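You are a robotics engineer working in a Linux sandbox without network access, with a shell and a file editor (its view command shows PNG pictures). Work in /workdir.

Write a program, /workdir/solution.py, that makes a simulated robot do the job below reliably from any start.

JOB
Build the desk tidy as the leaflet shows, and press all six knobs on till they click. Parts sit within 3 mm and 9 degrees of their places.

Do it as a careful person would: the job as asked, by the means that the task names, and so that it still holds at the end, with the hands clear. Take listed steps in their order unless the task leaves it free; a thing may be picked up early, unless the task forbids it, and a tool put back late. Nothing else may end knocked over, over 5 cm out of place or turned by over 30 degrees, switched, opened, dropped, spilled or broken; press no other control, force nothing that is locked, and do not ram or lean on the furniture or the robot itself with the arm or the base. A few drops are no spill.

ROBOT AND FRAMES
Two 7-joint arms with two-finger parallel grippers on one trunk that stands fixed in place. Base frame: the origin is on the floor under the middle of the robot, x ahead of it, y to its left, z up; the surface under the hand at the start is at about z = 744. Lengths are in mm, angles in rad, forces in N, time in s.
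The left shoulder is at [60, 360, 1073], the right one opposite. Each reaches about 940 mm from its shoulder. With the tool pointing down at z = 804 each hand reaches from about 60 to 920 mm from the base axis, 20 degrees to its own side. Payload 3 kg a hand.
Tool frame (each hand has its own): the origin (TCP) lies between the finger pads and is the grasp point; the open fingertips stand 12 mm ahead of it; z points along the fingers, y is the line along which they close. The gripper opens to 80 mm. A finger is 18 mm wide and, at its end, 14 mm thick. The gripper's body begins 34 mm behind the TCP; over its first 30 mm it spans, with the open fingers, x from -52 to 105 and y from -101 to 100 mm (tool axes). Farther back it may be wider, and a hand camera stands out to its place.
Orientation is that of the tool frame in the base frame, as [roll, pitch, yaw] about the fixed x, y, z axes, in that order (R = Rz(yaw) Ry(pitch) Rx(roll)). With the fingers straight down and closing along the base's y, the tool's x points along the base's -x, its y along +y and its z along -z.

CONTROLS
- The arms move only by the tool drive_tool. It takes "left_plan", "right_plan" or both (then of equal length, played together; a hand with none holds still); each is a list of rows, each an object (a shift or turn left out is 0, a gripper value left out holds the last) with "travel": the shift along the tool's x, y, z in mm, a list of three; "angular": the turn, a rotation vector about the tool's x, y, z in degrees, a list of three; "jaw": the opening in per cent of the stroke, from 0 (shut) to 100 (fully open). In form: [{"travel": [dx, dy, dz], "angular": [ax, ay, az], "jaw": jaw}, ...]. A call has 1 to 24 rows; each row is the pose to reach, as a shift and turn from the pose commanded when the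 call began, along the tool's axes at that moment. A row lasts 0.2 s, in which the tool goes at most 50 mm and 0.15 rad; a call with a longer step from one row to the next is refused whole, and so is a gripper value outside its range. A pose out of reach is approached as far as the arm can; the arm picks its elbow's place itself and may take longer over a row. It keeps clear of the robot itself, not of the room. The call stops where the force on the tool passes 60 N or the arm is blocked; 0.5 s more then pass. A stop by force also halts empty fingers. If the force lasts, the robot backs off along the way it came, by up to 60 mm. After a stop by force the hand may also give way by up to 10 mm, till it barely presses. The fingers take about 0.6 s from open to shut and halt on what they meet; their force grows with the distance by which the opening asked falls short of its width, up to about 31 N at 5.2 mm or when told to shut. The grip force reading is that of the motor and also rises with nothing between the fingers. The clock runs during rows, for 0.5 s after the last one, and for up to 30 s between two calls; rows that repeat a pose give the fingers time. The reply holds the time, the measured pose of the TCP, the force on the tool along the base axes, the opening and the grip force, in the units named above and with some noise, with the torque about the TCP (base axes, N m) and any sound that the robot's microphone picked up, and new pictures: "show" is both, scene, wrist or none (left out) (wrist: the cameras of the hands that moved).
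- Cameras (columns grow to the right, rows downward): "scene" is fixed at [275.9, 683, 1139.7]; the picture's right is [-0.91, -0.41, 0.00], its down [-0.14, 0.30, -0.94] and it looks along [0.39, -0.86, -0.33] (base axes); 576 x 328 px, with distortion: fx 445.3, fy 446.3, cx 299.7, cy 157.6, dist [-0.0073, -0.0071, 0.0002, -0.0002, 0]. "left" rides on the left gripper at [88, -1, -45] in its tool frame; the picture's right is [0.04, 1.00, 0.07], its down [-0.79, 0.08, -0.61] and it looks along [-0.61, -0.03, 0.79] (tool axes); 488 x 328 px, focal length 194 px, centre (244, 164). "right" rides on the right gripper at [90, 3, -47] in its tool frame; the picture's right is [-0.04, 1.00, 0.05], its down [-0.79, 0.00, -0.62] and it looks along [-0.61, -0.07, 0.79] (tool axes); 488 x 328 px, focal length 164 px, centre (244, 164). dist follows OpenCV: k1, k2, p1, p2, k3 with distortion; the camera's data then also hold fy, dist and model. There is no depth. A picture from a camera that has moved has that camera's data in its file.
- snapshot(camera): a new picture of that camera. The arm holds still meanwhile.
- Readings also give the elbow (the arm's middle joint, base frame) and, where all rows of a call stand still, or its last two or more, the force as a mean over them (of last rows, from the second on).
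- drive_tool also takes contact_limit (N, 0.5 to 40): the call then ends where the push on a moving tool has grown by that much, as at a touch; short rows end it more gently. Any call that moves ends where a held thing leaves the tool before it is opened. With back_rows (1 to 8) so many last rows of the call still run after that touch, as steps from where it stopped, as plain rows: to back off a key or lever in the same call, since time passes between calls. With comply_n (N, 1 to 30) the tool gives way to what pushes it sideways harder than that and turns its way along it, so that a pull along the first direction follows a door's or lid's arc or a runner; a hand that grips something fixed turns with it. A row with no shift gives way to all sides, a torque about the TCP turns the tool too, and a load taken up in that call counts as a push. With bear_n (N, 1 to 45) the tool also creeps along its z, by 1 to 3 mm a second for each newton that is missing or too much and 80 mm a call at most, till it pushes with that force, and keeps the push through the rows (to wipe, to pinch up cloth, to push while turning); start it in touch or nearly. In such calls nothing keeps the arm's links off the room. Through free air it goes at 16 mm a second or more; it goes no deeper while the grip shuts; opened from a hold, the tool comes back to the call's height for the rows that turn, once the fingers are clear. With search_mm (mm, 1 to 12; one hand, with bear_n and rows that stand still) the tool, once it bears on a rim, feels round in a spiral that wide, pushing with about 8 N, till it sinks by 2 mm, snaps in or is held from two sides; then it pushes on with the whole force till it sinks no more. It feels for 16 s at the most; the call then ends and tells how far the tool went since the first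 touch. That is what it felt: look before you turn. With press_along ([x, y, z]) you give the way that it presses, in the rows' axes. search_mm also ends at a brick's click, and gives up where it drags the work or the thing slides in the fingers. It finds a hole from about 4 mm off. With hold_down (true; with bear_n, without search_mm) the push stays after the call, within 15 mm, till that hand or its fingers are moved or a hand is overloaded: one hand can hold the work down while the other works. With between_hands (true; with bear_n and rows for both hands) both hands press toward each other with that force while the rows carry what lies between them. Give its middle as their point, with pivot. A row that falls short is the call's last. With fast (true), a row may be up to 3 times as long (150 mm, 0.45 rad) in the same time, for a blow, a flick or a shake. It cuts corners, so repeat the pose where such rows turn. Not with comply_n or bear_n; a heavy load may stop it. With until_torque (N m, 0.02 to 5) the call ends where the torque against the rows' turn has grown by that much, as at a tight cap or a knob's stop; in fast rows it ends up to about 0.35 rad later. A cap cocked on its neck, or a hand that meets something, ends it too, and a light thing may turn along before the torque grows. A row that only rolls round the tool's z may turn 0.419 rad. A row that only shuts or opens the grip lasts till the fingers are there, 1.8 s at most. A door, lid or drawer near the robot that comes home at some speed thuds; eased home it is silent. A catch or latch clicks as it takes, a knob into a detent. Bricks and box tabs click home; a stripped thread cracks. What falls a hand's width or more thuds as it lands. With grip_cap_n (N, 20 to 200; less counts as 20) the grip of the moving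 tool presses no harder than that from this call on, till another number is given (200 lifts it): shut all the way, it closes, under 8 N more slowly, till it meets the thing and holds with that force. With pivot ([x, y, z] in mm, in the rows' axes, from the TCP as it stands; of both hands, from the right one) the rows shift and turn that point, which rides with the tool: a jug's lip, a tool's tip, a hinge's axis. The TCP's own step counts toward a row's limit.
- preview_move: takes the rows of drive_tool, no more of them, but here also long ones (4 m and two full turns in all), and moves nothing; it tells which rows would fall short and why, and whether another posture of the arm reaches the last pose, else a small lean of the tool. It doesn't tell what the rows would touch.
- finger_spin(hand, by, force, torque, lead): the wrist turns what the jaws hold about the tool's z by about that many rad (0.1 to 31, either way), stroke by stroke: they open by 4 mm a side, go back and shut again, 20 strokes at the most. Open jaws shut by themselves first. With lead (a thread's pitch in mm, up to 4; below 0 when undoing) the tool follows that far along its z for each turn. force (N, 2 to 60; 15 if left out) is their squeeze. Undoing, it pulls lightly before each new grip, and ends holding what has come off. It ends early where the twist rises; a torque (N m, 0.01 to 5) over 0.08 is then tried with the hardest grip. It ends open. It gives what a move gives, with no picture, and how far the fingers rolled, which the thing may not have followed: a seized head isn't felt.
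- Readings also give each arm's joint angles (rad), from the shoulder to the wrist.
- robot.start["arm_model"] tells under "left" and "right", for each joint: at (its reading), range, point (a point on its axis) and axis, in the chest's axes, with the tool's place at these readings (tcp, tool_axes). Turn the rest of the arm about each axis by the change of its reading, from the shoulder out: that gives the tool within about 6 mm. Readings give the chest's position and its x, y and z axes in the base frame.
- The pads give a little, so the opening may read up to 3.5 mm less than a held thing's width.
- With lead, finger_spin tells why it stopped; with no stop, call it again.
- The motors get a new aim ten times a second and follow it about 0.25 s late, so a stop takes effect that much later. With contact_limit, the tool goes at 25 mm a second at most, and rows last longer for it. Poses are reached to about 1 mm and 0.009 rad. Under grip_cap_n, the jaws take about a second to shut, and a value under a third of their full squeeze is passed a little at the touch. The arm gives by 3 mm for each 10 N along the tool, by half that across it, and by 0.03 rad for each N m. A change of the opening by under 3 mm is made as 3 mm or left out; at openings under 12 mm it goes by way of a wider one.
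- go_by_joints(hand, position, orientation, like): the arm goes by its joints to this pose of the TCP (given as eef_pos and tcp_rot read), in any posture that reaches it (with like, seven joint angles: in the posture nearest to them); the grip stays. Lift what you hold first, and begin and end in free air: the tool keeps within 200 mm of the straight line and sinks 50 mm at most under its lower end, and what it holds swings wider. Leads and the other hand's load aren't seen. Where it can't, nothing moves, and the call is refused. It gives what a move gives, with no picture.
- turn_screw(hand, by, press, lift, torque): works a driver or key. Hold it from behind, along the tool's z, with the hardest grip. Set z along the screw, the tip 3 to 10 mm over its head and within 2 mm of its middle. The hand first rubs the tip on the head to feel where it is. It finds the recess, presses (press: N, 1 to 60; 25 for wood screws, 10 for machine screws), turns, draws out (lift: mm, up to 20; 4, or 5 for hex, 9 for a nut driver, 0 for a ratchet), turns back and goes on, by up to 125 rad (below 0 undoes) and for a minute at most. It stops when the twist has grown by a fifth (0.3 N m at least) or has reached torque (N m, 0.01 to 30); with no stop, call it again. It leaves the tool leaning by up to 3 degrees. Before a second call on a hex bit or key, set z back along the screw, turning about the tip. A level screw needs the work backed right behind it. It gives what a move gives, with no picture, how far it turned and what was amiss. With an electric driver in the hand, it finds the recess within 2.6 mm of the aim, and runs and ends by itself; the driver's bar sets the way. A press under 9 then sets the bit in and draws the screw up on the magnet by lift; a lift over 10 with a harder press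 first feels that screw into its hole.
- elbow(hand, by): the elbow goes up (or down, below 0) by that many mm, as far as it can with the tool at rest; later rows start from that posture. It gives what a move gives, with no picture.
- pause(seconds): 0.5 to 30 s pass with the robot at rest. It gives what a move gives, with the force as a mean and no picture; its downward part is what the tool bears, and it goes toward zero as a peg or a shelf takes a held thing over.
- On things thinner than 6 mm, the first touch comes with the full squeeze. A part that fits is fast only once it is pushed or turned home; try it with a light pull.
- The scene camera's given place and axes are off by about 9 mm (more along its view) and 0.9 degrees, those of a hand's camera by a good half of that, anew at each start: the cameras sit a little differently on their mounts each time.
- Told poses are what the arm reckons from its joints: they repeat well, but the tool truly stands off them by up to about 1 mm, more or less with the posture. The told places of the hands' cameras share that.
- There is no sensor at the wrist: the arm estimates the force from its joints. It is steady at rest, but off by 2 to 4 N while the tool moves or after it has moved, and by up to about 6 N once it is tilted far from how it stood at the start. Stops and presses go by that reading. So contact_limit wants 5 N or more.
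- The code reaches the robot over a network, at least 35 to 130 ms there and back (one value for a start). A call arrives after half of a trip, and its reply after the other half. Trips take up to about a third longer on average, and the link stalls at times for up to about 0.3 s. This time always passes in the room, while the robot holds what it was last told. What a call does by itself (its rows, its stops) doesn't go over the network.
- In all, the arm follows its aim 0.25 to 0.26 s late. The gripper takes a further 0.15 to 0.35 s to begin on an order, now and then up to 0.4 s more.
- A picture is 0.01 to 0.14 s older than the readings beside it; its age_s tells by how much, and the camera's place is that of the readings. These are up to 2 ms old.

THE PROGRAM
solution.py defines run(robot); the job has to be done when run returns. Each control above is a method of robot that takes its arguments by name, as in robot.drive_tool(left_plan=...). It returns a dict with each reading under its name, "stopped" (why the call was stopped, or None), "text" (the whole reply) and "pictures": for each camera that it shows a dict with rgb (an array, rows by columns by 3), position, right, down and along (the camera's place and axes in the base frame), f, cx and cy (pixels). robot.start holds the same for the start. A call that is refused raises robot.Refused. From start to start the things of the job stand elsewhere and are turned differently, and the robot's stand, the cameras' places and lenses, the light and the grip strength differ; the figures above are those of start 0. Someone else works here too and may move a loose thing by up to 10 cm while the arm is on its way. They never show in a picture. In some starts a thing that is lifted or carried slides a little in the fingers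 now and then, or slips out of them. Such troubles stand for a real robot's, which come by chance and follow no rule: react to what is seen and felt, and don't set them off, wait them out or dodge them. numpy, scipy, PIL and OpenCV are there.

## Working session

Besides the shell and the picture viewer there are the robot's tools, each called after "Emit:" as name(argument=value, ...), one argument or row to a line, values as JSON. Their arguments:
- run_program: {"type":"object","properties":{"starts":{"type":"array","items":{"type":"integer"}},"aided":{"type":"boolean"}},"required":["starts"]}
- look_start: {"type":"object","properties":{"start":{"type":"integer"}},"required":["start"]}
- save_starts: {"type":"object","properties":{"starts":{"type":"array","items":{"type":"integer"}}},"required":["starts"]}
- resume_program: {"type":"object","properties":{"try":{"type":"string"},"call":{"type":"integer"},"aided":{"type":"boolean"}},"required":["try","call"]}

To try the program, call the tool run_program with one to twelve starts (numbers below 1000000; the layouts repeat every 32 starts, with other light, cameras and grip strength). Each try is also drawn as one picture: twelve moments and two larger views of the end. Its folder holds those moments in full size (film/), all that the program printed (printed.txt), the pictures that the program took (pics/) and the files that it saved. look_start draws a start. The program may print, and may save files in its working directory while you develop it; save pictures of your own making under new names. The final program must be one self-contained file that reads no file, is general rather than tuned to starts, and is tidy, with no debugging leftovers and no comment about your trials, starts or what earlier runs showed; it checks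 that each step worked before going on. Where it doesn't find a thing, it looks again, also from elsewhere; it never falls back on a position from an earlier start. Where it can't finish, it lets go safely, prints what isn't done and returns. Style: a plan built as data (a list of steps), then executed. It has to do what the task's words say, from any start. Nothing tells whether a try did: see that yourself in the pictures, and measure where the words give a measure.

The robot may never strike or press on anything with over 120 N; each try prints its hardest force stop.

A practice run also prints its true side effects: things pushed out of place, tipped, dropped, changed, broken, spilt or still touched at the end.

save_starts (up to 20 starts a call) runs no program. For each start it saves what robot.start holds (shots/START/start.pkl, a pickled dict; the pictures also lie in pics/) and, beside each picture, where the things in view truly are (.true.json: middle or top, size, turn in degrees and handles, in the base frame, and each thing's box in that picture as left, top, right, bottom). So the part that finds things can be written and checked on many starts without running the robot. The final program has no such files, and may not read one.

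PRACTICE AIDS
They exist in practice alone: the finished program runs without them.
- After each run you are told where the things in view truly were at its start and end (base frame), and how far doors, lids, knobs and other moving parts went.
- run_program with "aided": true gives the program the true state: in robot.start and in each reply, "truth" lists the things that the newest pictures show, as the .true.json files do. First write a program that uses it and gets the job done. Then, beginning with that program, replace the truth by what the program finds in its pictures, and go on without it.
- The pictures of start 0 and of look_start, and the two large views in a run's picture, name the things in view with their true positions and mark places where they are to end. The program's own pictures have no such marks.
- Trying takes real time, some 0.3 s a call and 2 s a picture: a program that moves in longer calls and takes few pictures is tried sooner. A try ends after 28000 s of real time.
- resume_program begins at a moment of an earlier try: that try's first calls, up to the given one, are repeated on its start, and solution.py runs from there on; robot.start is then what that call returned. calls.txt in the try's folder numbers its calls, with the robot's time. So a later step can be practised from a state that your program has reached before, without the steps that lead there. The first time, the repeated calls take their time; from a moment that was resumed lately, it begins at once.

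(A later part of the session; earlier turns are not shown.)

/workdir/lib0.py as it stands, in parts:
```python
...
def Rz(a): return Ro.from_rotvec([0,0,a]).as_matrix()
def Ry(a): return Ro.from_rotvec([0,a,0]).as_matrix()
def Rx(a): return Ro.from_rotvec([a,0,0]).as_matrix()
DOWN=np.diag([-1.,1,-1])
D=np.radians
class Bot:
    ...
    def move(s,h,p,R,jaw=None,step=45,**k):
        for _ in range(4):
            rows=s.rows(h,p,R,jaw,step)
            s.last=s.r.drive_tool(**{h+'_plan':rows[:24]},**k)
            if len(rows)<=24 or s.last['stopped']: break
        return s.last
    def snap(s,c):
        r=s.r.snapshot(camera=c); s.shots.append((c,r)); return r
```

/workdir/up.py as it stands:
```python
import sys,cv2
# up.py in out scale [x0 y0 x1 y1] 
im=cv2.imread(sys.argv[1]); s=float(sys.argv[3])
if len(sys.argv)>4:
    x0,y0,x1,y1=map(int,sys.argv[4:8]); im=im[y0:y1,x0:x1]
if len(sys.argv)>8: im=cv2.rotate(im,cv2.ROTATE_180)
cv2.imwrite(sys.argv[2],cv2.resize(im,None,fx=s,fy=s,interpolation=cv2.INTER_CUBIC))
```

```bash
cd /workdir; ls runs/004_start0 runs/004_start0/pics; cut -c1-420 runs/004_start0/printed.txt; head -5 runs/004_start0/calls.txt | cut -c1-300; cat > mont.py <<'E'
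import sys,cv2,numpy as np
# mont.py out scale cols rot files...
out,s,cols,rot=sys.argv[1],float(sys.argv[2]),int(sys.argv[3]),int(sys.argv[4])
ims=[]
for f in sys.argv[5:]:
    i=cv2.imread(f)
    if rot: i=cv2.rotate(i,cv2.ROTATE_180)
    i=cv2.resize(i,None,fx=s,fy=s,interpolation=cv2.INTER_CUBIC if s>=1 else cv2.INTER_AREA)
    cv2.putText(i,f.split('/')[-1][:-4],(4,16),0,.55,(0,255,255),1); ims.append(i)
H=max(i.shape[0] for i in ims);W=max(i.shape[1] for i in ims)
ims=[cv2.copyMakeBorder(i,0,H-i.shape[0],0,W-i.shape[1],0) for i in ims]
while len(ims)%cols: ims.append(ims[0]*0)
cv2.imwrite(out,np.vstack([np.hstack(ims[i:i+cols]) for i in range(0,len(ims),cols)]))
E
python3 mont.py v/a.png 2 2 1 $(ls runs/004_start0/pics/*left.png | sed -n '3,8p')
```

```text
runs/004_start0:
calls.txt
film
film.png
pics
printed.txt
shots.pkl
solution.py

runs/004_start0/pics:
000_left.json
000_left.png
000_right.json
000_right.png
000_scene.json
000_scene.png
003_left.json
003_left.png
005_left.json
005_left.png
008_left.json
008_left.png
010_left.json
010_left.png
012_left.json
012_left.png
014_left.json
014_left.png
016_left.json
016_left.png
019_left.json
019_left.png
021_left.json
021_left.png
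023_left.json
023_left.png
025_left.json
025_left.png
027_left.json
027_left.png
030_left.json
030_left.png
032_left.json
032_left.png
[{'name': 'grooved post', 'centre': [594.0, -81.0, 791.0], 'size': [21.0, 21.0, 74.0], 'yaw': -87.0, 'tilt': 0, 'foot_top_z': [754.0, 828.0]}, {'name': 'grooved post', 'centre': [594.0, 38.0, 791.0], 'size': [21.0, 21.0, 74.0], 'yaw': -84.0, 'tilt': 0, 'foot_top_z': [754.0, 828.0]}, {'name': 'grooved post', 'centre': [835.0, 16.0, 791.0], 'size': [21.0, 21.0, 74.0], 'yaw': 171.0, 'tilt': 0, 'foot_top_z': [754.0, 828.
t: 1.4
left_eef_pos: [636.9, 139.6, 997.7]
left_tcp_rot: [-3.142, 0.0, 3.141]
left_ft_force: [1.2, 0.1, -0.7]
left_ft_torque: [0.01, 0.07, -0.16]
left_finger_gap: 80.2
left_grasp_force: 0.0
left_joint angles: [0.291, 0.279, 0.079, 1.894, -0.026, 0.969, 0.382]
left_elbow: [216.9, 306.0, 1354.0]
right_eef_pos: [399.3, -400.3, 1050.0]
right_tcp_rot: [3.138, 0.002, -3.14]
right_ft_force: [-1.5, -0.6, 3.6]
right_ft_torque: [0.04, 0.16, -0.17]
right_finger_gap: 80.2
right_grasp_force: 0.0
right_joint angles: [0.012, -0.639, -0.127, 2.724, -0.084, 1.052, -0.051]
right_elbow: [-62.9, -372.0, 1375.0]
right joints allow a turn about the tool's z of: [3.142, -4.538]
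chest position: [0.1, -0.1, 1073.0]
chest axes: [[1.0, -0.0001, -0.0001], [0.0001, 1.0, -0.0001], [0.0001, 0.0001, 1.0]]
dict_keys(['stopped', 'text', 't', 'left_eef_pos', 'left_tcp_rot', 'left_ft_force', 'left_ft_torque', 'left_finger_gap', 'left_grasp_force', 'left_joint angles', 'left_elbow', 'right_eef_pos', 'right_tcp_rot', 'right_ft_force', 'right_ft_torque', 'right_finger_gap', 'right_grasp_force', 'right_joint angles', 'right_elbow', "right joints allow a turn about the tool's z of", 'chest position', 'chest axes', 'truth', 'pi
[800, -100, 950] [785.2, -79.3, 953.6] None 3.7 2.7029941082000732
[860, -20, 930] [788.2, -75.4, 952.8] None 4.6 4.082399606704712
[860, -110, 930] [788.2, -75.4, 952.8] None 5.7 5.121786117553711
[850, -200, 930] [788.2, -76.1, 951.9] None 6.6 6.258332967758179
[830, -10, 870] [830.1, -10.5, 870.7] None 7.8 7.600664377212524
[830, -100, 870] [829.1, -15.4, 870.3] None 9.0 8.664984464645386
[810, -190, 870] [827.9, -17.6, 870.5] None 9.8 9.672444820404053
[800, -90, 870] [826.1, -19.5, 870.1] None 10.7 10.622528314590454
[790, -190, 860] [825.3, -21.3, 870.4] None 11.6 11.814086437225342
taken dict_keys(['stopped', 'text', 'taken', 'truth', 'pictures'])
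[{'name': 'grooved post', 'centre': [594.0, -81.0, 791.0], 'size': [21.0, 21.0, 74.0], 'yaw': -87.0, 'tilt': 0, 'foot_top_z': [754.0, 828.0]}, {'name': 'grooved post', 'centre': [594.0, 38.0, 791.0], 'size': [21.0, 21.0, 74.0], 'yaw': -84.0, 'tilt': 0, 'foot_top_z': [754.0, 828.0]}, {'name': 'grooved post', 'centre': [835.0, 16.0, 791.0], 'size': [21.0, 21.0, 74.0], 'yaw': 171.0, 'tilt': 0, 'foot_top_z': [754.0, 828.
[720, -70, 900] [719.4, -69.4, 899.6] None 13.0 13.214195966720581
[740, -70, 880] [739.3, -69.8, 879.8] None 14.2 14.39734935760498
[790, -75, 880] [740.9, -70.4, 880.8] None 15.1 15.494213104248047
[620, 38, 880] [618.9, 37.5, 880.0] None 17.1 17.60874032974243
[600, 38, 850] [600.1, 38.3, 849.7] None 18.0 18.862932920455933
{'stopped': None, 'text': 'left hand would fall short: row 1, 2 (row 1: the arm would meet the other arm; short by 276.0 mm and 0.0 rad; no clear posture reaches the last pose from here)', 'left hand would fall short': 'row 1, 2 (row 1: the arm would meet the other arm; short by 276.0 mm and 0.0 rad; no clear posture reaches the last pose from here)', 'truth': [{'name': 'grooved post', 'centre': [594.0, -81.0, 791.0]
1 1.4 s drive_tool
2 3.7 s drive_tool
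3 3.8 s snapshot
4 4.6 s drive_tool
5 4.7 s snapshot
```

View /workdir/v/a.png

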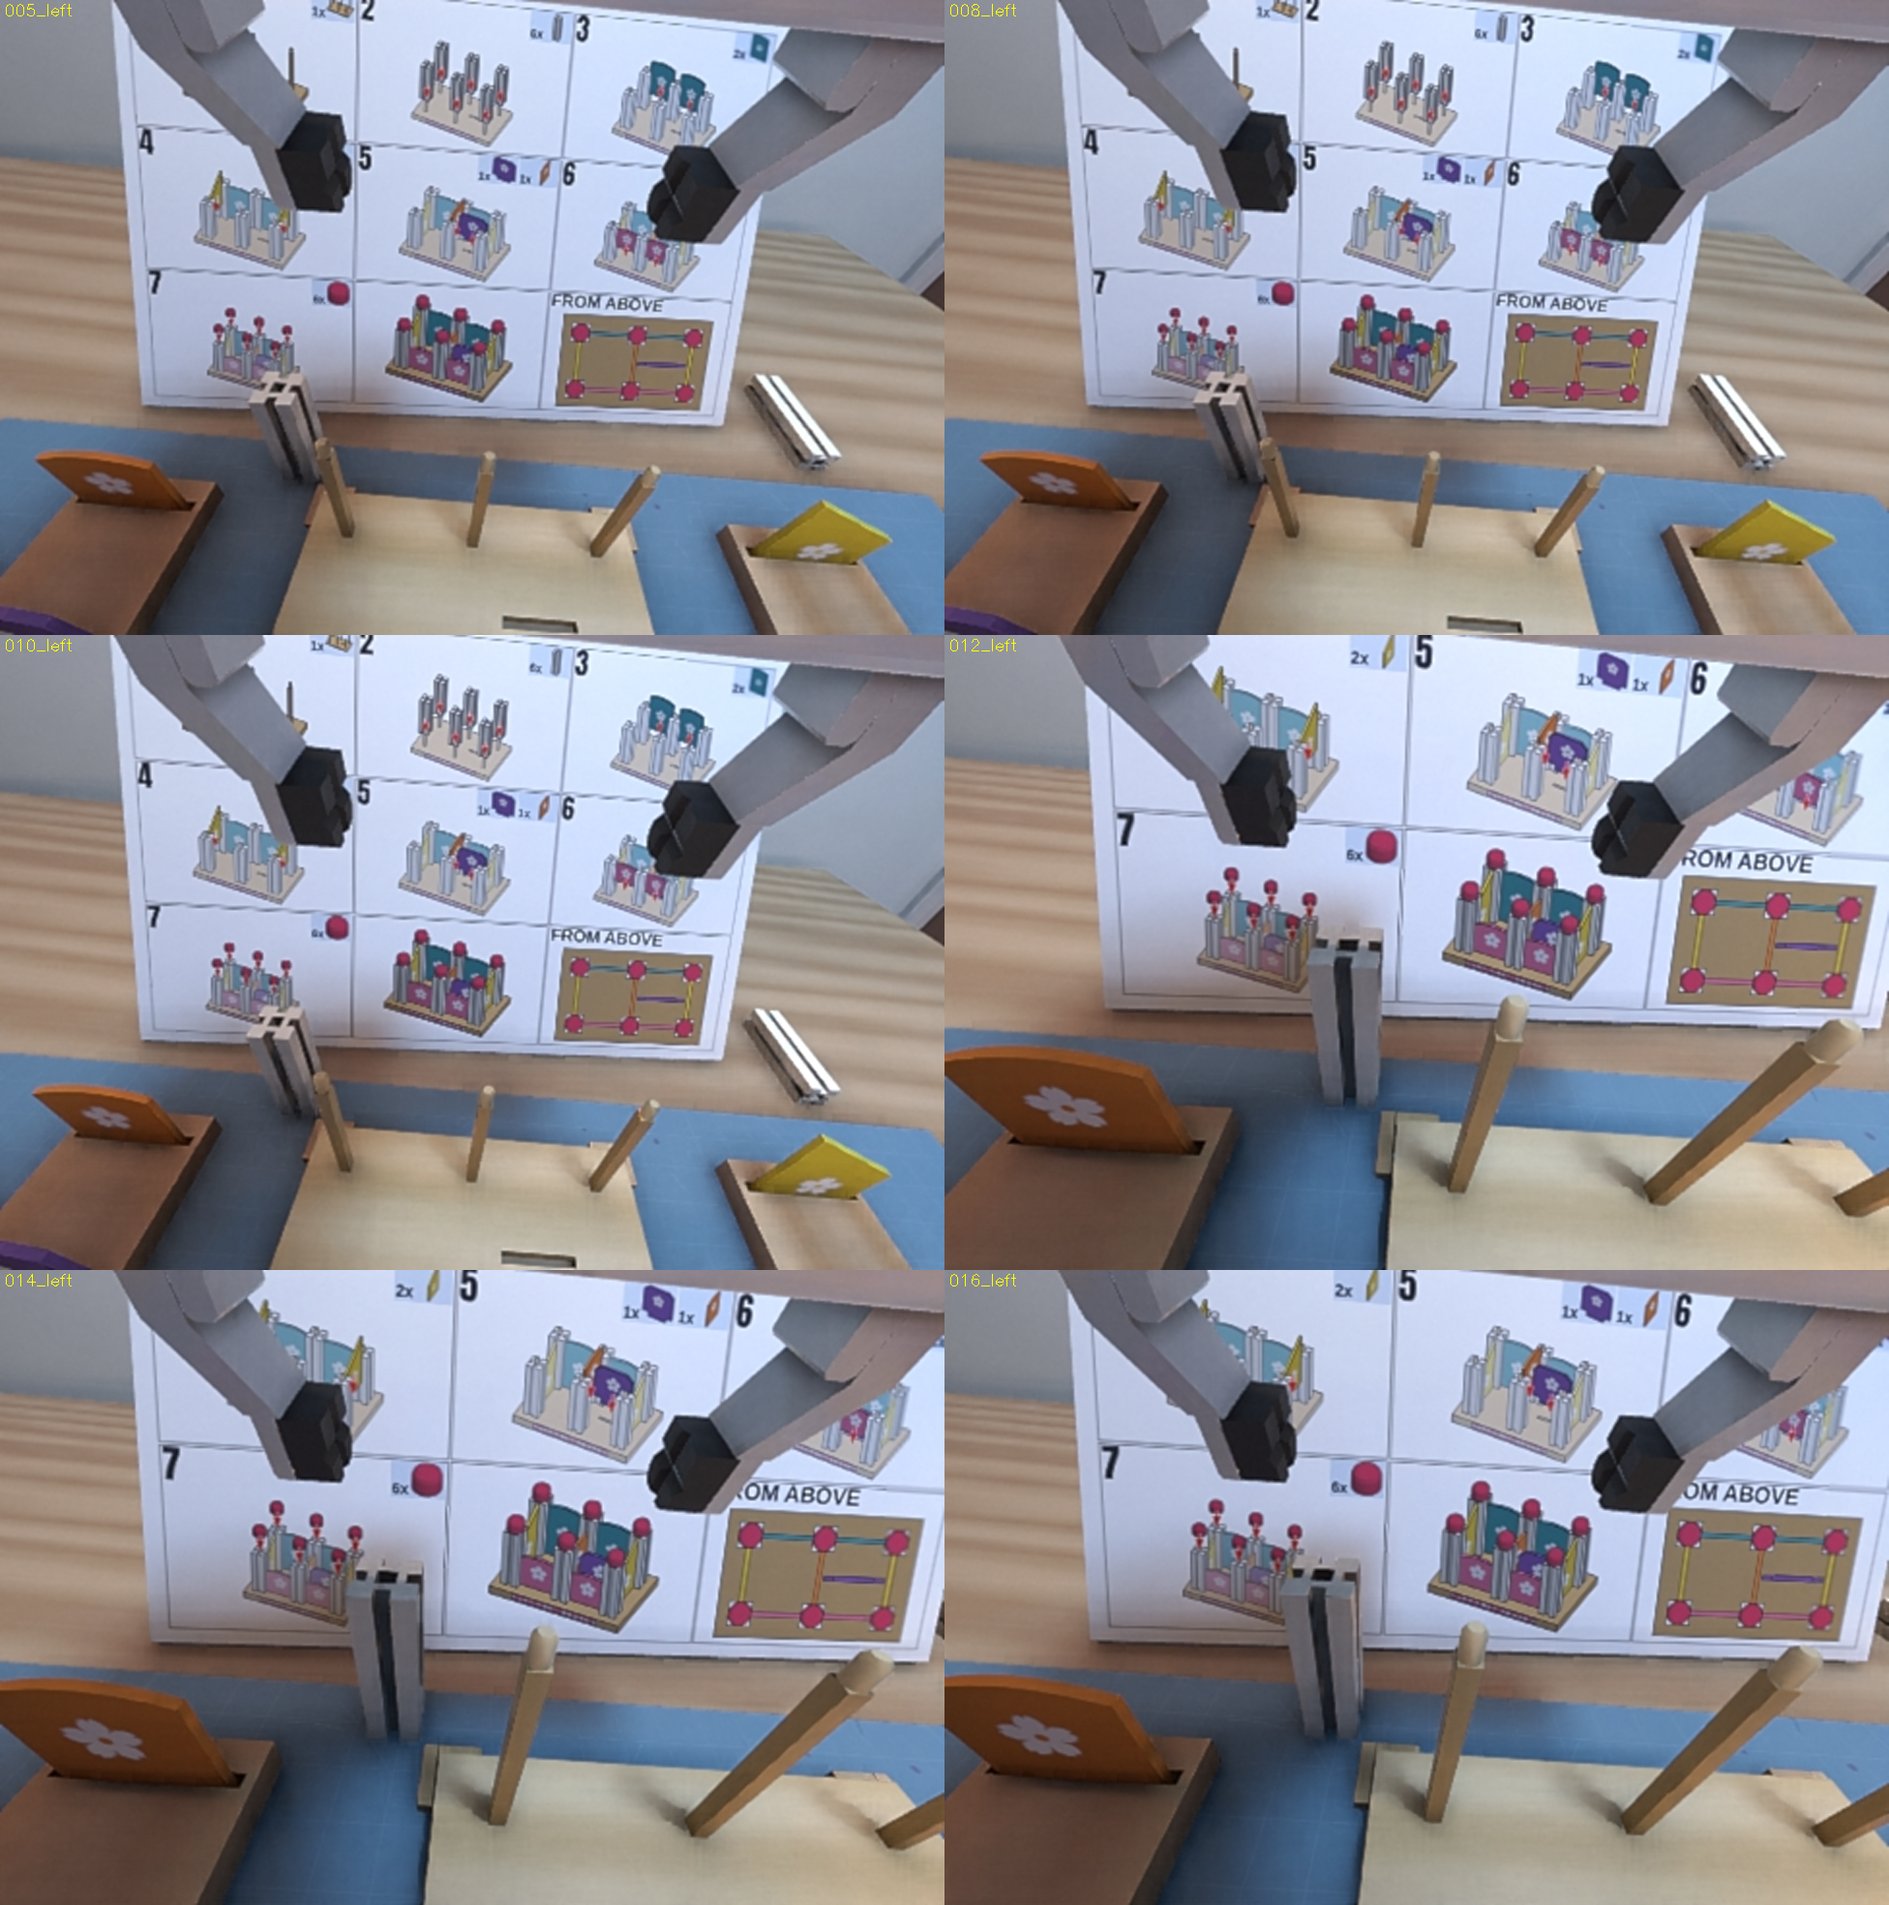

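```bash
cd /workdir; P=runs/004_start0/pics; python3 mont.py v/a.png 1.8 2 1 $P/023_left.png $P/025_left.png $P/030_left.png $P/032_left.png; python3 up.py $P/014_left.png v/b.png 5 0 130 380 328 1; sed -n 1,40p runs/004_start0/calls.txt | tr '\n' ';'; cat $P/003_left.json
```

```text
1 1.4 s drive_tool;2 3.7 s drive_tool;3 3.8 s snapshot;4 4.6 s drive_tool;5 4.7 s snapshot;6 5.7 s drive_tool;7 5.8 s snapshot;8 6.6 s drive_tool;9 6.7 s snapshot;10 7.8 s drive_tool;11 7.9 s snapshot;12 9.0 s drive_tool;13 9.1 s snapshot;14 9.8 s drive_tool;15 9.9 s snapshot;16 10.7 s drive_tool;17 10.8 s snapshot;18 11.6 s drive_tool;19 11.7 s snapshot;20 13.0 s drive_tool;21 13.1 s snapshot;22 14.2 s drive_tool;23 14.3 s snapshot;24 15.1 s drive_tool;25 15.2 s snapshot;26 17.1 s drive_tool;27 17.2 s snapshot;28 18.0 s drive_tool;29 18.1 s snapshot;30 18.2 s preview_move;{"position": [689.3, -64.2, 976.9], "right": [0.1341, 0.9878, -0.079], "down": [0.6252, -0.0224, 0.7801], "along": [0.7688, -0.154, -0.6206], "f": 193.9, "cx": 244.0, "cy": 164.0, "age_s": 0.027}
```

View /workdir/v/a.png

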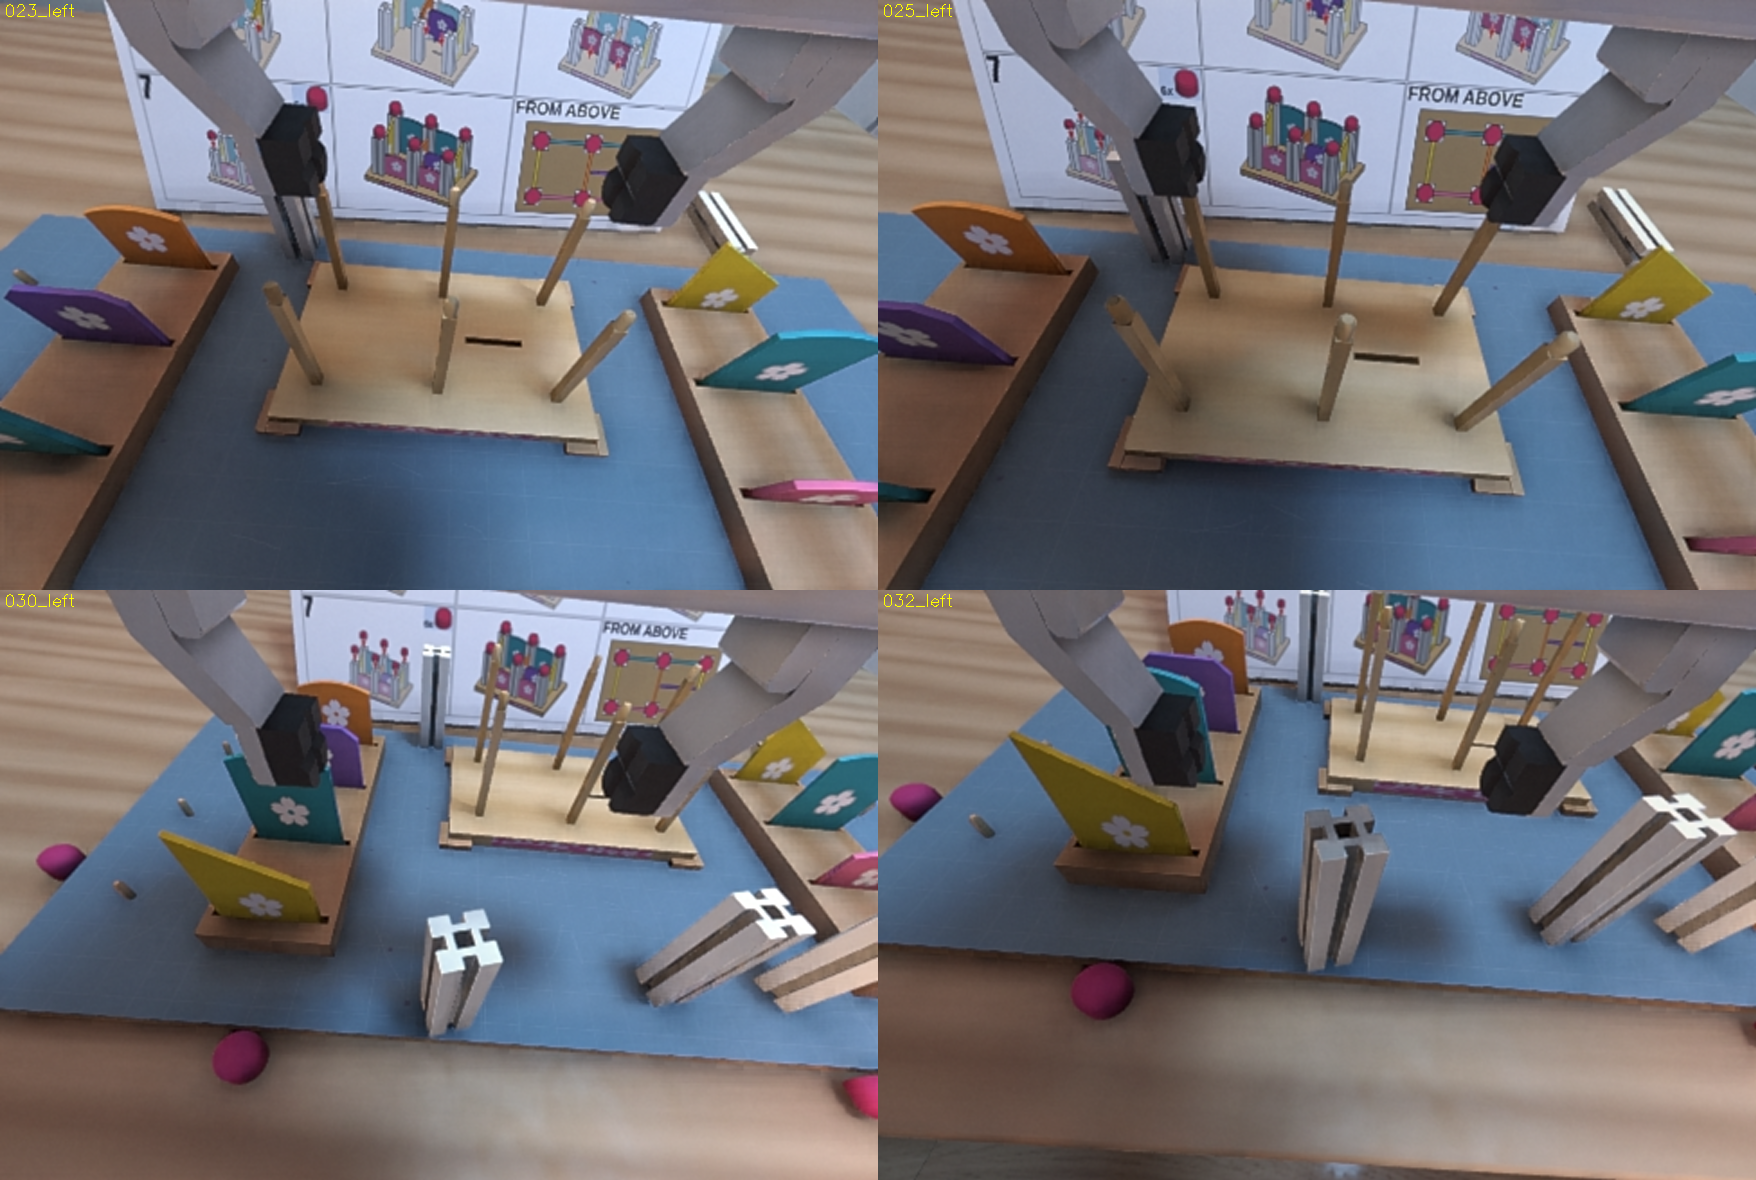

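View /workdir/v/b.png

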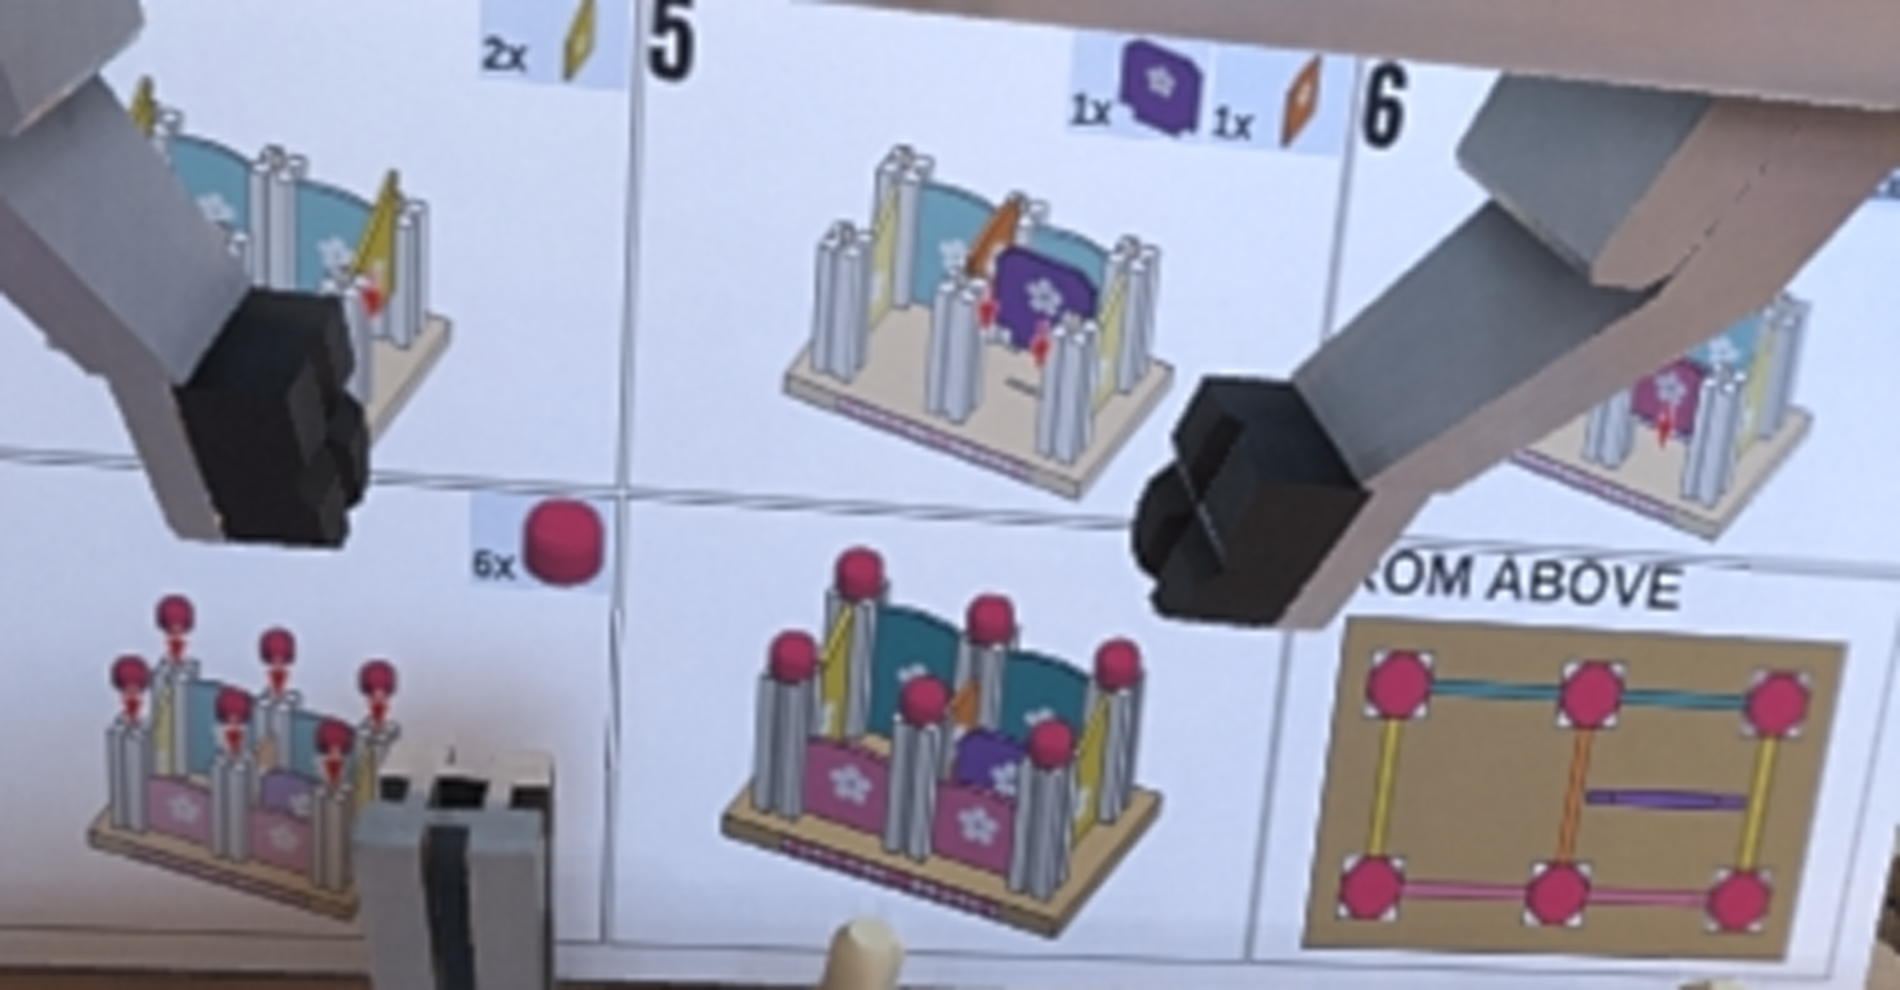

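View /workdir/runs/004_start0/film.png

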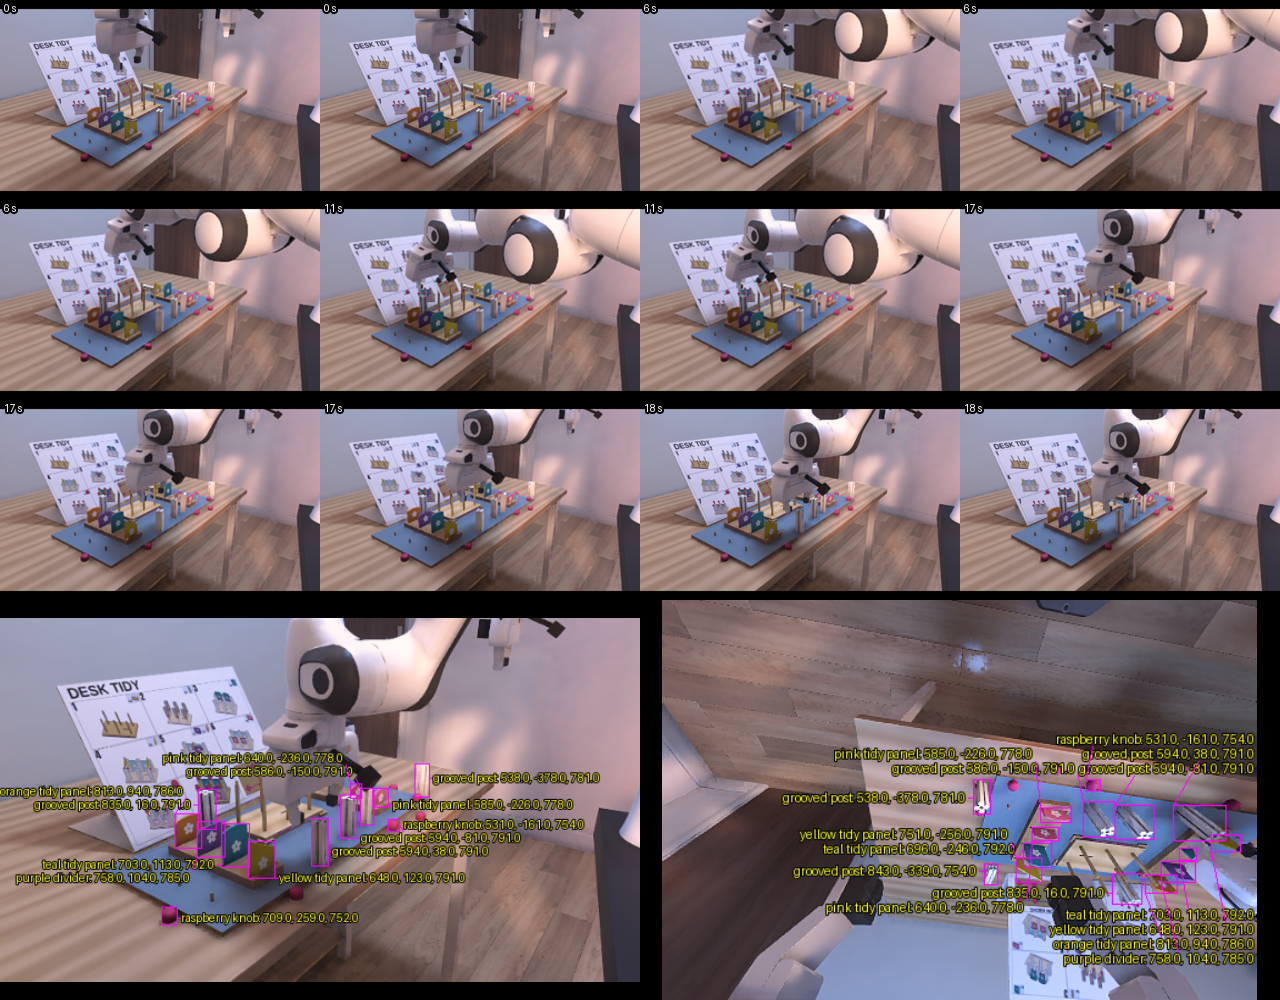

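```bash
cd /workdir
cat > kits.py <<'E'
import json,numpy as np
def truth(s):
    th={}
    for c in ['scene','left','right']:
        for t in json.load(open(f'/workdir/shots/{s}/pics/000_{c}.true.json'))['things']: th[(t['name'],tuple(t['centre']))]=t
    return list(th.values())
def kit(T):
    P=np.array([t['centre'][:2] for t in T if 'panel' in t['name'] or 'divider' in t['name']])
    c=P.mean(0); u=np.linalg.svd(P-c)[2][0]; u*=np.sign(u[1]); yaw=np.arctan2(-u[0],u[1])
    L=(P-c)@np.array([[np.cos(yaw),-np.sin(yaw)],[np.sin(yaw),np.cos(yaw)]])
    return c,yaw,L
if __name__=='__main__':
  for s in range(32):
    T=truth(s); c,yaw,L=kit(T)
    R=np.array([[np.cos(yaw),-np.sin(yaw)],[np.sin(yaw),np.cos(yaw)]])
    sc=np.abs(L[:,1]).mean()/177.5
    d=lambda p,y:int(np.hypot(*(c+R@np.array(p)*sc-[60,y])))
    print(s,c.round(),round(np.degrees(yaw),1),np.abs(L[:,1]).mean().round(1),np.abs(L[:,0]).mean().round(1),[t['size'][2] for t in T if 'post' in t['name']][0],'backrods L',[d([66,y],360) for y in(64,0,-64)],'R',[d([66,y],-360) for y in(64,0,-64)],'Lrack L',[d([x,177],360) for x in(-84,84)],'R',d([-84,177],-360),'Rrack R',[d([x,-177],-360) for x in(-84,84)],'L',d([-84,-177],360))
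E
python3 kits.py
cat lib0.py > solution.py; cat >> solution.py <<'E'
def look(b,h,tg,dist,yaw,pitch,roll=0,jaw=None):
    R=Rz(D(yaw))@Ry(-D(pitch))@Rx(D(roll))@DOWN
    cam=np.array(tg,float)-dist*R@np.array([-0.61,0,0.79]); p=cam-R@np.array([89,0,-46.])
    if p[2]<880: print('low',p); return
    b.move(h,p,R,jaw); b.last=b.r.drive_tool(**{h+'_plan':[{}]})
    print(h,p.round(),(np.array(b.last[h+'_eef_pos'])-p).round(1),b.last['stopped'],b.last[h+'_joint angles'],[k+str(v) for k,v in b.last.items() if 'short' in k])
    b.snap(h)
def run(robot):
    b=Bot(robot)
    for h,o,sg in (('left','right',1),('right','left',-1)):
        b.move(o,[350,-sg*480,1050],DOWN)
        tg=[630,-2,790]
        for dist,yaw,pitch in [(230,0,0),(190,0,-20),(200,0,-38),(200,45,-10),(200,90,-10),(220,130,-30),(200,60,-35),(200,-45,-10),(200,-90,-10),(220,-130,-30),(200,-60,-35),(330,0,-25)]:
            look(b,h,tg,dist,yaw,pitch)
        for tg in ([540,170*sg,800],[650,175*sg,800],[570,280*sg,800]):
            for yaw in (0,-50*sg): look(b,h,tg,175,yaw,0)
        if h=='left':
            for tg in ([439,46,820],[425,50,780]):
                for yaw,pitch in ((0,0),(60,-20),(-60,-38)): look(b,h,tg,160 if tg[2]>800 else 192,yaw,pitch)
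        else:
            for yaw,pitch in ((0,0),(60,-20),(-60,-38)): look(b,h,[430,-140,780],192,yaw,pitch)
        b.move(h,[560,0,950],DOWN)
        for j in (75,50,25,0,100):
            b.last=robot.drive_tool(**{h+'_plan':[dict(jaw=j)]}); print(b.last[h+'_finger_gap'],b.last['t']); b.snap(h)
        b.move(h,[350,sg*480,1050],DOWN)
    # look at the left hand with the right camera
    for yaw in (0,45,90,135):
        b.move('left',[500,90,1000],Rz(D(-yaw))@DOWN,jaw=30)
        b.move('right',[500,-100,1080],Rz(D(90))@Ry(-D(48))@DOWN); b.last=robot.drive_tool(right_plan=[{}]); print(b.last['text']); b.snap('right'); b.shots[-1][1]['state']=b.last
    pickle.dump(b.shots,open('shots.pkl','wb'))
    print('done')
E
```

```text
0 [699. -66.] -10.1 177.5 56.1 74.0 backrods L [807, 829, 855] R [794, 758, 726] Lrack L [633, 798] R 760 Rrack R [542, 698] L 786
1 [596.  -6.] 5.9 178.5 56.3 75.0 backrods L [664, 701, 741] R [732, 702, 677] Lrack L [476, 628] R 679 Rrack R [500, 665] L 724
2 [676. 133.] 4.6 182.3 57.4 76.0 backrods L [695, 718, 745] R [881, 845, 813] Lrack L [517, 687] R 842 Rrack R [623, 783] L 684
3 [586. -67.] -12.6 180.6 57.1 76.0 backrods L [713, 737, 766] R [695, 653, 615] Lrack L [534, 702] R 685 Rrack R [425, 578] L 709
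4 [537.   5.] -7.2 184.7 58.5 77.0 backrods L [628, 655, 687] R [696, 651, 610] Lrack L [443, 614] R 694 Rrack R [415, 567] L 642
5 [ 619. -215.] -13.5 188.3 59.6 79.0 backrods L [830, 861, 897] R [671, 640, 614] Lrack L [635, 803] R 622 Rrack R [428, 604] L 852
6 [627.   7.] 4.0 187.7 59.4 79.0 backrods L [691, 725, 764] R [769, 737, 710] Lrack L [496, 662] R 718 Rrack R [521, 694] L 734
7 [700.  12.] 1.7 176.5 55.8 74.0 backrods L [758, 786, 818] R [828, 798, 772] Lrack L [578, 738] R 775 Rrack R [594, 755] L 770
8 [698.  54.] 2.7 186.2 58.8 78.0 backrods L [742, 769, 801] R [854, 820, 791] Lrack L [555, 726] R 804 Rrack R [601, 770] L 747
9 [614. 101.] 14.5 179.2 56.8 75.0 backrods L [627, 663, 703] R [808, 781, 758] Lrack L [439, 594] R 746 Rrack R [581, 747] L 686
10 [662. 145.] 9.4 183.1 57.8 77.0 backrods L [672, 699, 730] R [877, 844, 815] Lrack L [488, 657] R 828 Rrack R [627, 792] L 682
11 [659. -74.] 2.0 189.9 59.8 80.0 backrods L [759, 796, 837] R [756, 728, 706] Lrack L [560, 723] R 689 Rrack R [524, 702] L 811
12 [673. -66.] 3.9 188.4 59.4 79.0 backrods L [764, 802, 843] R [770, 745, 725] Lrack L [566, 727] R 698 Rrack R [546, 723] L 819
13 [610.  38.] 4.7 179.6 56.7 75.0 backrods L [661, 693, 729] R [769, 736, 708] Lrack L [475, 635] R 726 Rrack R [525, 687] L 698
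14 [ 646. -112.] -14.7 181.6 57.4 76.0 backrods L [792, 814, 841] R [730, 691, 656] Lrack L [614, 783] R 707 Rrack R [466, 625] L 774
15 [620. -25.] -0.6 187.6 59.5 79.0 backrods L [706, 738, 775] R [747, 713, 683] Lrack L [512, 680] R 705 Rrack R [492, 663] L 739
16 [ 592. -154.] -6.1 175.7 55.4 74.0 backrods L [758, 792, 830] R [658, 629, 605] Lrack L [573, 723] R 608 Rrack R [432, 596] L 804
17 [631.  38.] 13.3 182.9 57.8 77.0 backrods L [667, 706, 750] R [784, 759, 739] Lrack L [473, 625] R 711 Rrack R [565, 737] L 741
18 [ 513. -179.] -7.8 184.9 58.5 78.0 backrods L [716, 756, 799] R [581, 548, 522] Lrack L [521, 674] R 542 Rrack R [341, 514] L 787
19 [607.  -6.] -6.2 189.3 59.8 79.0 backrods L [695, 721, 752] R [748, 707, 669] Lrack L [506, 682] R 729 Rrack R [471, 635] L 698
20 [566.  21.] 7.2 185.1 58.4 78.0 backrods L [624, 662, 704] R [726, 693, 666] Lrack L [429, 588] R 680 Rrack R [479, 650] L 692
21 [ 672. -100.] -4.8 184.7 58.2 77.0 backrods L [793, 824, 859] R [757, 727, 701] Lrack L [603, 769] R 704 Rrack R [516, 687] L 814
22 [637.   8.] -0.4 184.3 58.1 77.0 backrods L [706, 735, 769] R [778, 742, 711] Lrack L [519, 686] R 738 Rrack R [522, 688] L 725
23 [ 509. -176.] -14.2 181.8 57.3 76.0 backrods L [721, 755, 792] R [578, 540, 508] Lrack L [532, 691] R 559 Rrack R [322, 487] L 761
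24 [677. -55.] 2.0 182.1 57.5 76.0 backrods L [765, 799, 837] R [777, 750, 728] Lrack L [575, 734] R 713 Rrack R [550, 720] L 805
25 [ 662. -111.] -1.0 180.6 57.0 76.0 backrods L [784, 819, 857] R [740, 714, 693] Lrack L [595, 750] R 675 Rrack R [518, 688] L 828
26 [618.  19.] -5.7 186.9 59.3 78.0 backrods L [693, 717, 746] R [771, 729, 691] Lrack L [509, 684] R 753 Rrack R [494, 654] L 687
27 [678. -24.] 2.0 186.1 58.7 78.0 backrods L [753, 785, 822] R [795, 765, 740] Lrack L [560, 726] R 736 Rrack R [555, 728] L 784
28 [615.  38.] 7.1 186.4 58.9 78.0 backrods L [663, 698, 737] R [776, 744, 718] Lrack L [468, 632] R 724 Rrack R [531, 702] L 713
29 [524. -42.] -5.7 176.6 55.8 74.0 backrods L [636, 668, 703] R [653, 613, 578] Lrack L [453, 611] R 640 Rrack R [393, 546] L 674
30 [640.  44.] 5.7 175.6 55.3 74.0 backrods L [684, 715, 750] R [794, 764, 738] Lrack L [502, 658] R 744 Rrack R [560, 720] L 716
31 [ 706. -112.] -14.4 178.1 56.1 74.0 backrods L [841, 861, 885] R [783, 747, 714] Lrack L [669, 835] R 751 Rrack R [529, 685] L 811
```

Emit:
run_program(
  starts=[1],
  aided=true,
)

```text
start 1: the program ran to its end; ended at 181 s after 177 calls; force stops 0; side effects: none; picture: runs/005_start1/film.png
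truly, at the start (base frame, mm): grooved post middle [439.0, 46.0, 782.0], turned 79.0 degrees; grooved post middle [465.0, 269.0, 791.0], turned -8.0 degrees; grooved post middle [667.0, 286.0, 791.0], turned -120.0 degrees; grooved post middle [564.0, -299.0, 791.0], turned 102.0 degrees; grooved post middle [424.0, -162.0, 755.0], turned -66.0 degrees; grooved post middle [743.0, -256.0, 791.0], turned -101.0 degrees; teal tidy panel middle [550.0, 169.0, 793.0], turned 96.0 degrees; teal tidy panel middle [587.0, -186.0, 793.0], turned -84.0 degrees; yellow tidy panel middle [606.0, 175.0, 792.0], turned -84.0 degrees; yellow tidy panel middle [662.0, 181.0, 792.0], turned -84.0 degrees; orange tidy panel middle [531.0, -192.0, 786.0], turned -84.0 degrees; purple divider middle [643.0, -180.0, 785.0], turned -84.0 degrees; pink tidy panel middle [494.0, 163.0, 778.0], turned -84.0 degrees; pink tidy panel middle [699.0, -174.0, 778.0], turned 96.0 degrees; raspberry knob middle [435.0, 1.0, 752.0], turned 54.0 degrees; raspberry knob middle [415.0, 113.0, 752.0], turned 55.0 degrees
truly, at the end (base frame, mm): grooved post middle [439.0, 46.0, 782.0], turned 79.0 degrees; grooved post middle [465.0, 269.0, 791.0], turned -8.0 degrees; grooved post middle [667.0, 286.0, 791.0], turned -120.0 degrees; grooved post middle [564.0, -299.0, 791.0], turned 102.0 degrees; grooved post middle [424.0, -162.0, 755.0], turned -66.0 degrees; grooved post middle [743.0, -256.0, 791.0], turned -101.0 degrees; teal tidy panel middle [550.0, 169.0, 793.0], turned 96.0 degrees; teal tidy panel middle [587.0, -186.0, 793.0], turned -84.0 degrees; yellow tidy panel middle [606.0, 175.0, 792.0], turned -84.0 degrees; yellow tidy panel middle [662.0, 181.0, 792.0], turned -84.0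 degrees; orange tidy panel middle [531.0, -192.0, 786.0], turned -84.0 degrees; purple divider middle [643.0, -180.0, 785.0], turned -84.0 degrees; pink tidy panel middle [494.0, 163.0, 778.0], turned -84.0 degrees; pink tidy panel middle [699.0, -174.0, 778.0], turned 96.0 degrees; raspberry knob middle [435.0, 1.0, 752.0], turned 54.0 degrees; raspberry knob middle [415.0, 113.0, 752.0], turned 55.0 degrees
000.6]
left_tcp_rot: [3.138, 0.0, 2.358]
left_ft_force: [0.7, -0.6, -0.3]
left_mean force: [0.68, -0.52, -0.33]
left_ft_torque: [0.12, 0.1, 0.02]
left_finger_gap: 23.5
left_grasp_force: 0.0
left_joint angles: [0.431, -0.007, 0.122, 2.272, -0.003, 0.876, -0.229]
left_elbow: [128.0, 318.1, 1390.1]
right_eef_pos: [499.2, -100.4, 1080.7]
right_tcp_rot: [-3.14, 0.836, -1.56]
right_ft_force: [-0.6, 2.4, -2.0]
right_mean force: [-0.65, 2.35, -2.06]
right_ft_torque: [-0.12, -0.13, -0.22]
right_finger_gap: 80.0
right_grasp_force: 0.1
right_joint angles: [1.761, -0.92, -1.328, 2.477, -0.225, 0.567, -1.028]
right_elbow: [184.0, -580.0, 1280.0]
right joints allow a turn about the tool's z of: [3.84, -3.142]
chest position: [-0.1, -0.1, 1073.0]
chest axes: [[1.0, 0.0, 0.0], [0.0, 1.0, 0.0], [0.0, 0.0, 1.0]]
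t: 177.3
left_eef_pos: [499.9, 89.9, 999.3]
left_tcp_rot: [3.14, -0.001, 1.571]
left_ft_force: [0.9, -1.5, -1.5]
left_mean force: [0.92, -1.5, -1.49]
left_ft_torque: [0.13, 0.09, -0.1]
left_finger_gap: 23.5
left_grasp_force: 0.0
left_joint angles: [0.428, -0.005, 0.124, 2.272, -0.002, 0.874, -1.018]
left_elbow: [128.9, 318.0, 1389.1]
right_eef_pos: [499.9, -100.4, 1079.8]
right_tcp_rot: [3.142, 0.841, -1.578]
right_ft_force: [-1.1, 3.4, -2.6]
right_mean force: [-1.0, 3.36, -2.63]
right_ft_torque: [-0.14, -0.14, -0.26]
right_finger_gap: 80.0
right_grasp_force: 0.1
right_joint angles: [1.758, -0.916, -1.33, 2.484, -0.223, 0.548, -1.021]
right_elbow: [183.0, -579.9, 1280.9]
right joints allow a turn about the tool's z of: [3.84, -3.142]
chest position: [-0.1, -0.1, 1073.0]
chest axes: [[1.0, 0.0, 0.0], [0.0, 1.0, 0.0], [0.0, 0.0, 1.0]]
t: 180.7
left_eef_pos: [500.4, 89.6, 1000.3]
left_tcp_rot: [3.14, 0.007, 0.784]
left_ft_force: [-0.8, -1.7, -0.9]
left_mean force: [-0.83, -1.7, -0.9]
left_ft_torque: [0.17, -0.1, 0.01]
left_finger_gap: 23.5
left_grasp_force: 0.1
left_joint angles: [0.422, -0.005, 0.126, 2.271, 0.01, 0.876, -1.817]
left_elbow: [128.9, 318.0, 1389.1]
right_eef_pos: [500.0, -100.3, 1079.8]
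right_tcp_rot: [3.142, 0.841, -1.569]
right_ft_force: [-0.3, 3.0, -2.8]
right_mean force: [-0.23, 3.02, -2.86]
right_ft_torque: [-0.07, -0.06, -0.22]
right_finger_gap: 80.0
right_grasp_force: 0.1
right_joint angles: [1.761, -0.92, -1.332, 2.48, -0.223, 0.557, -1.028]
right_elbow: [183.8, -580.0, 1280.0]
right joints allow a turn about the tool's z of: [3.84, -3.142]
chest position: [-0.1, -0.1, 1073.0]
chest axes: [[1.0, 0.0, 0.0], [0.0, 1.0, 0.0], [0.0, 0.0, 1.0]]
done
```

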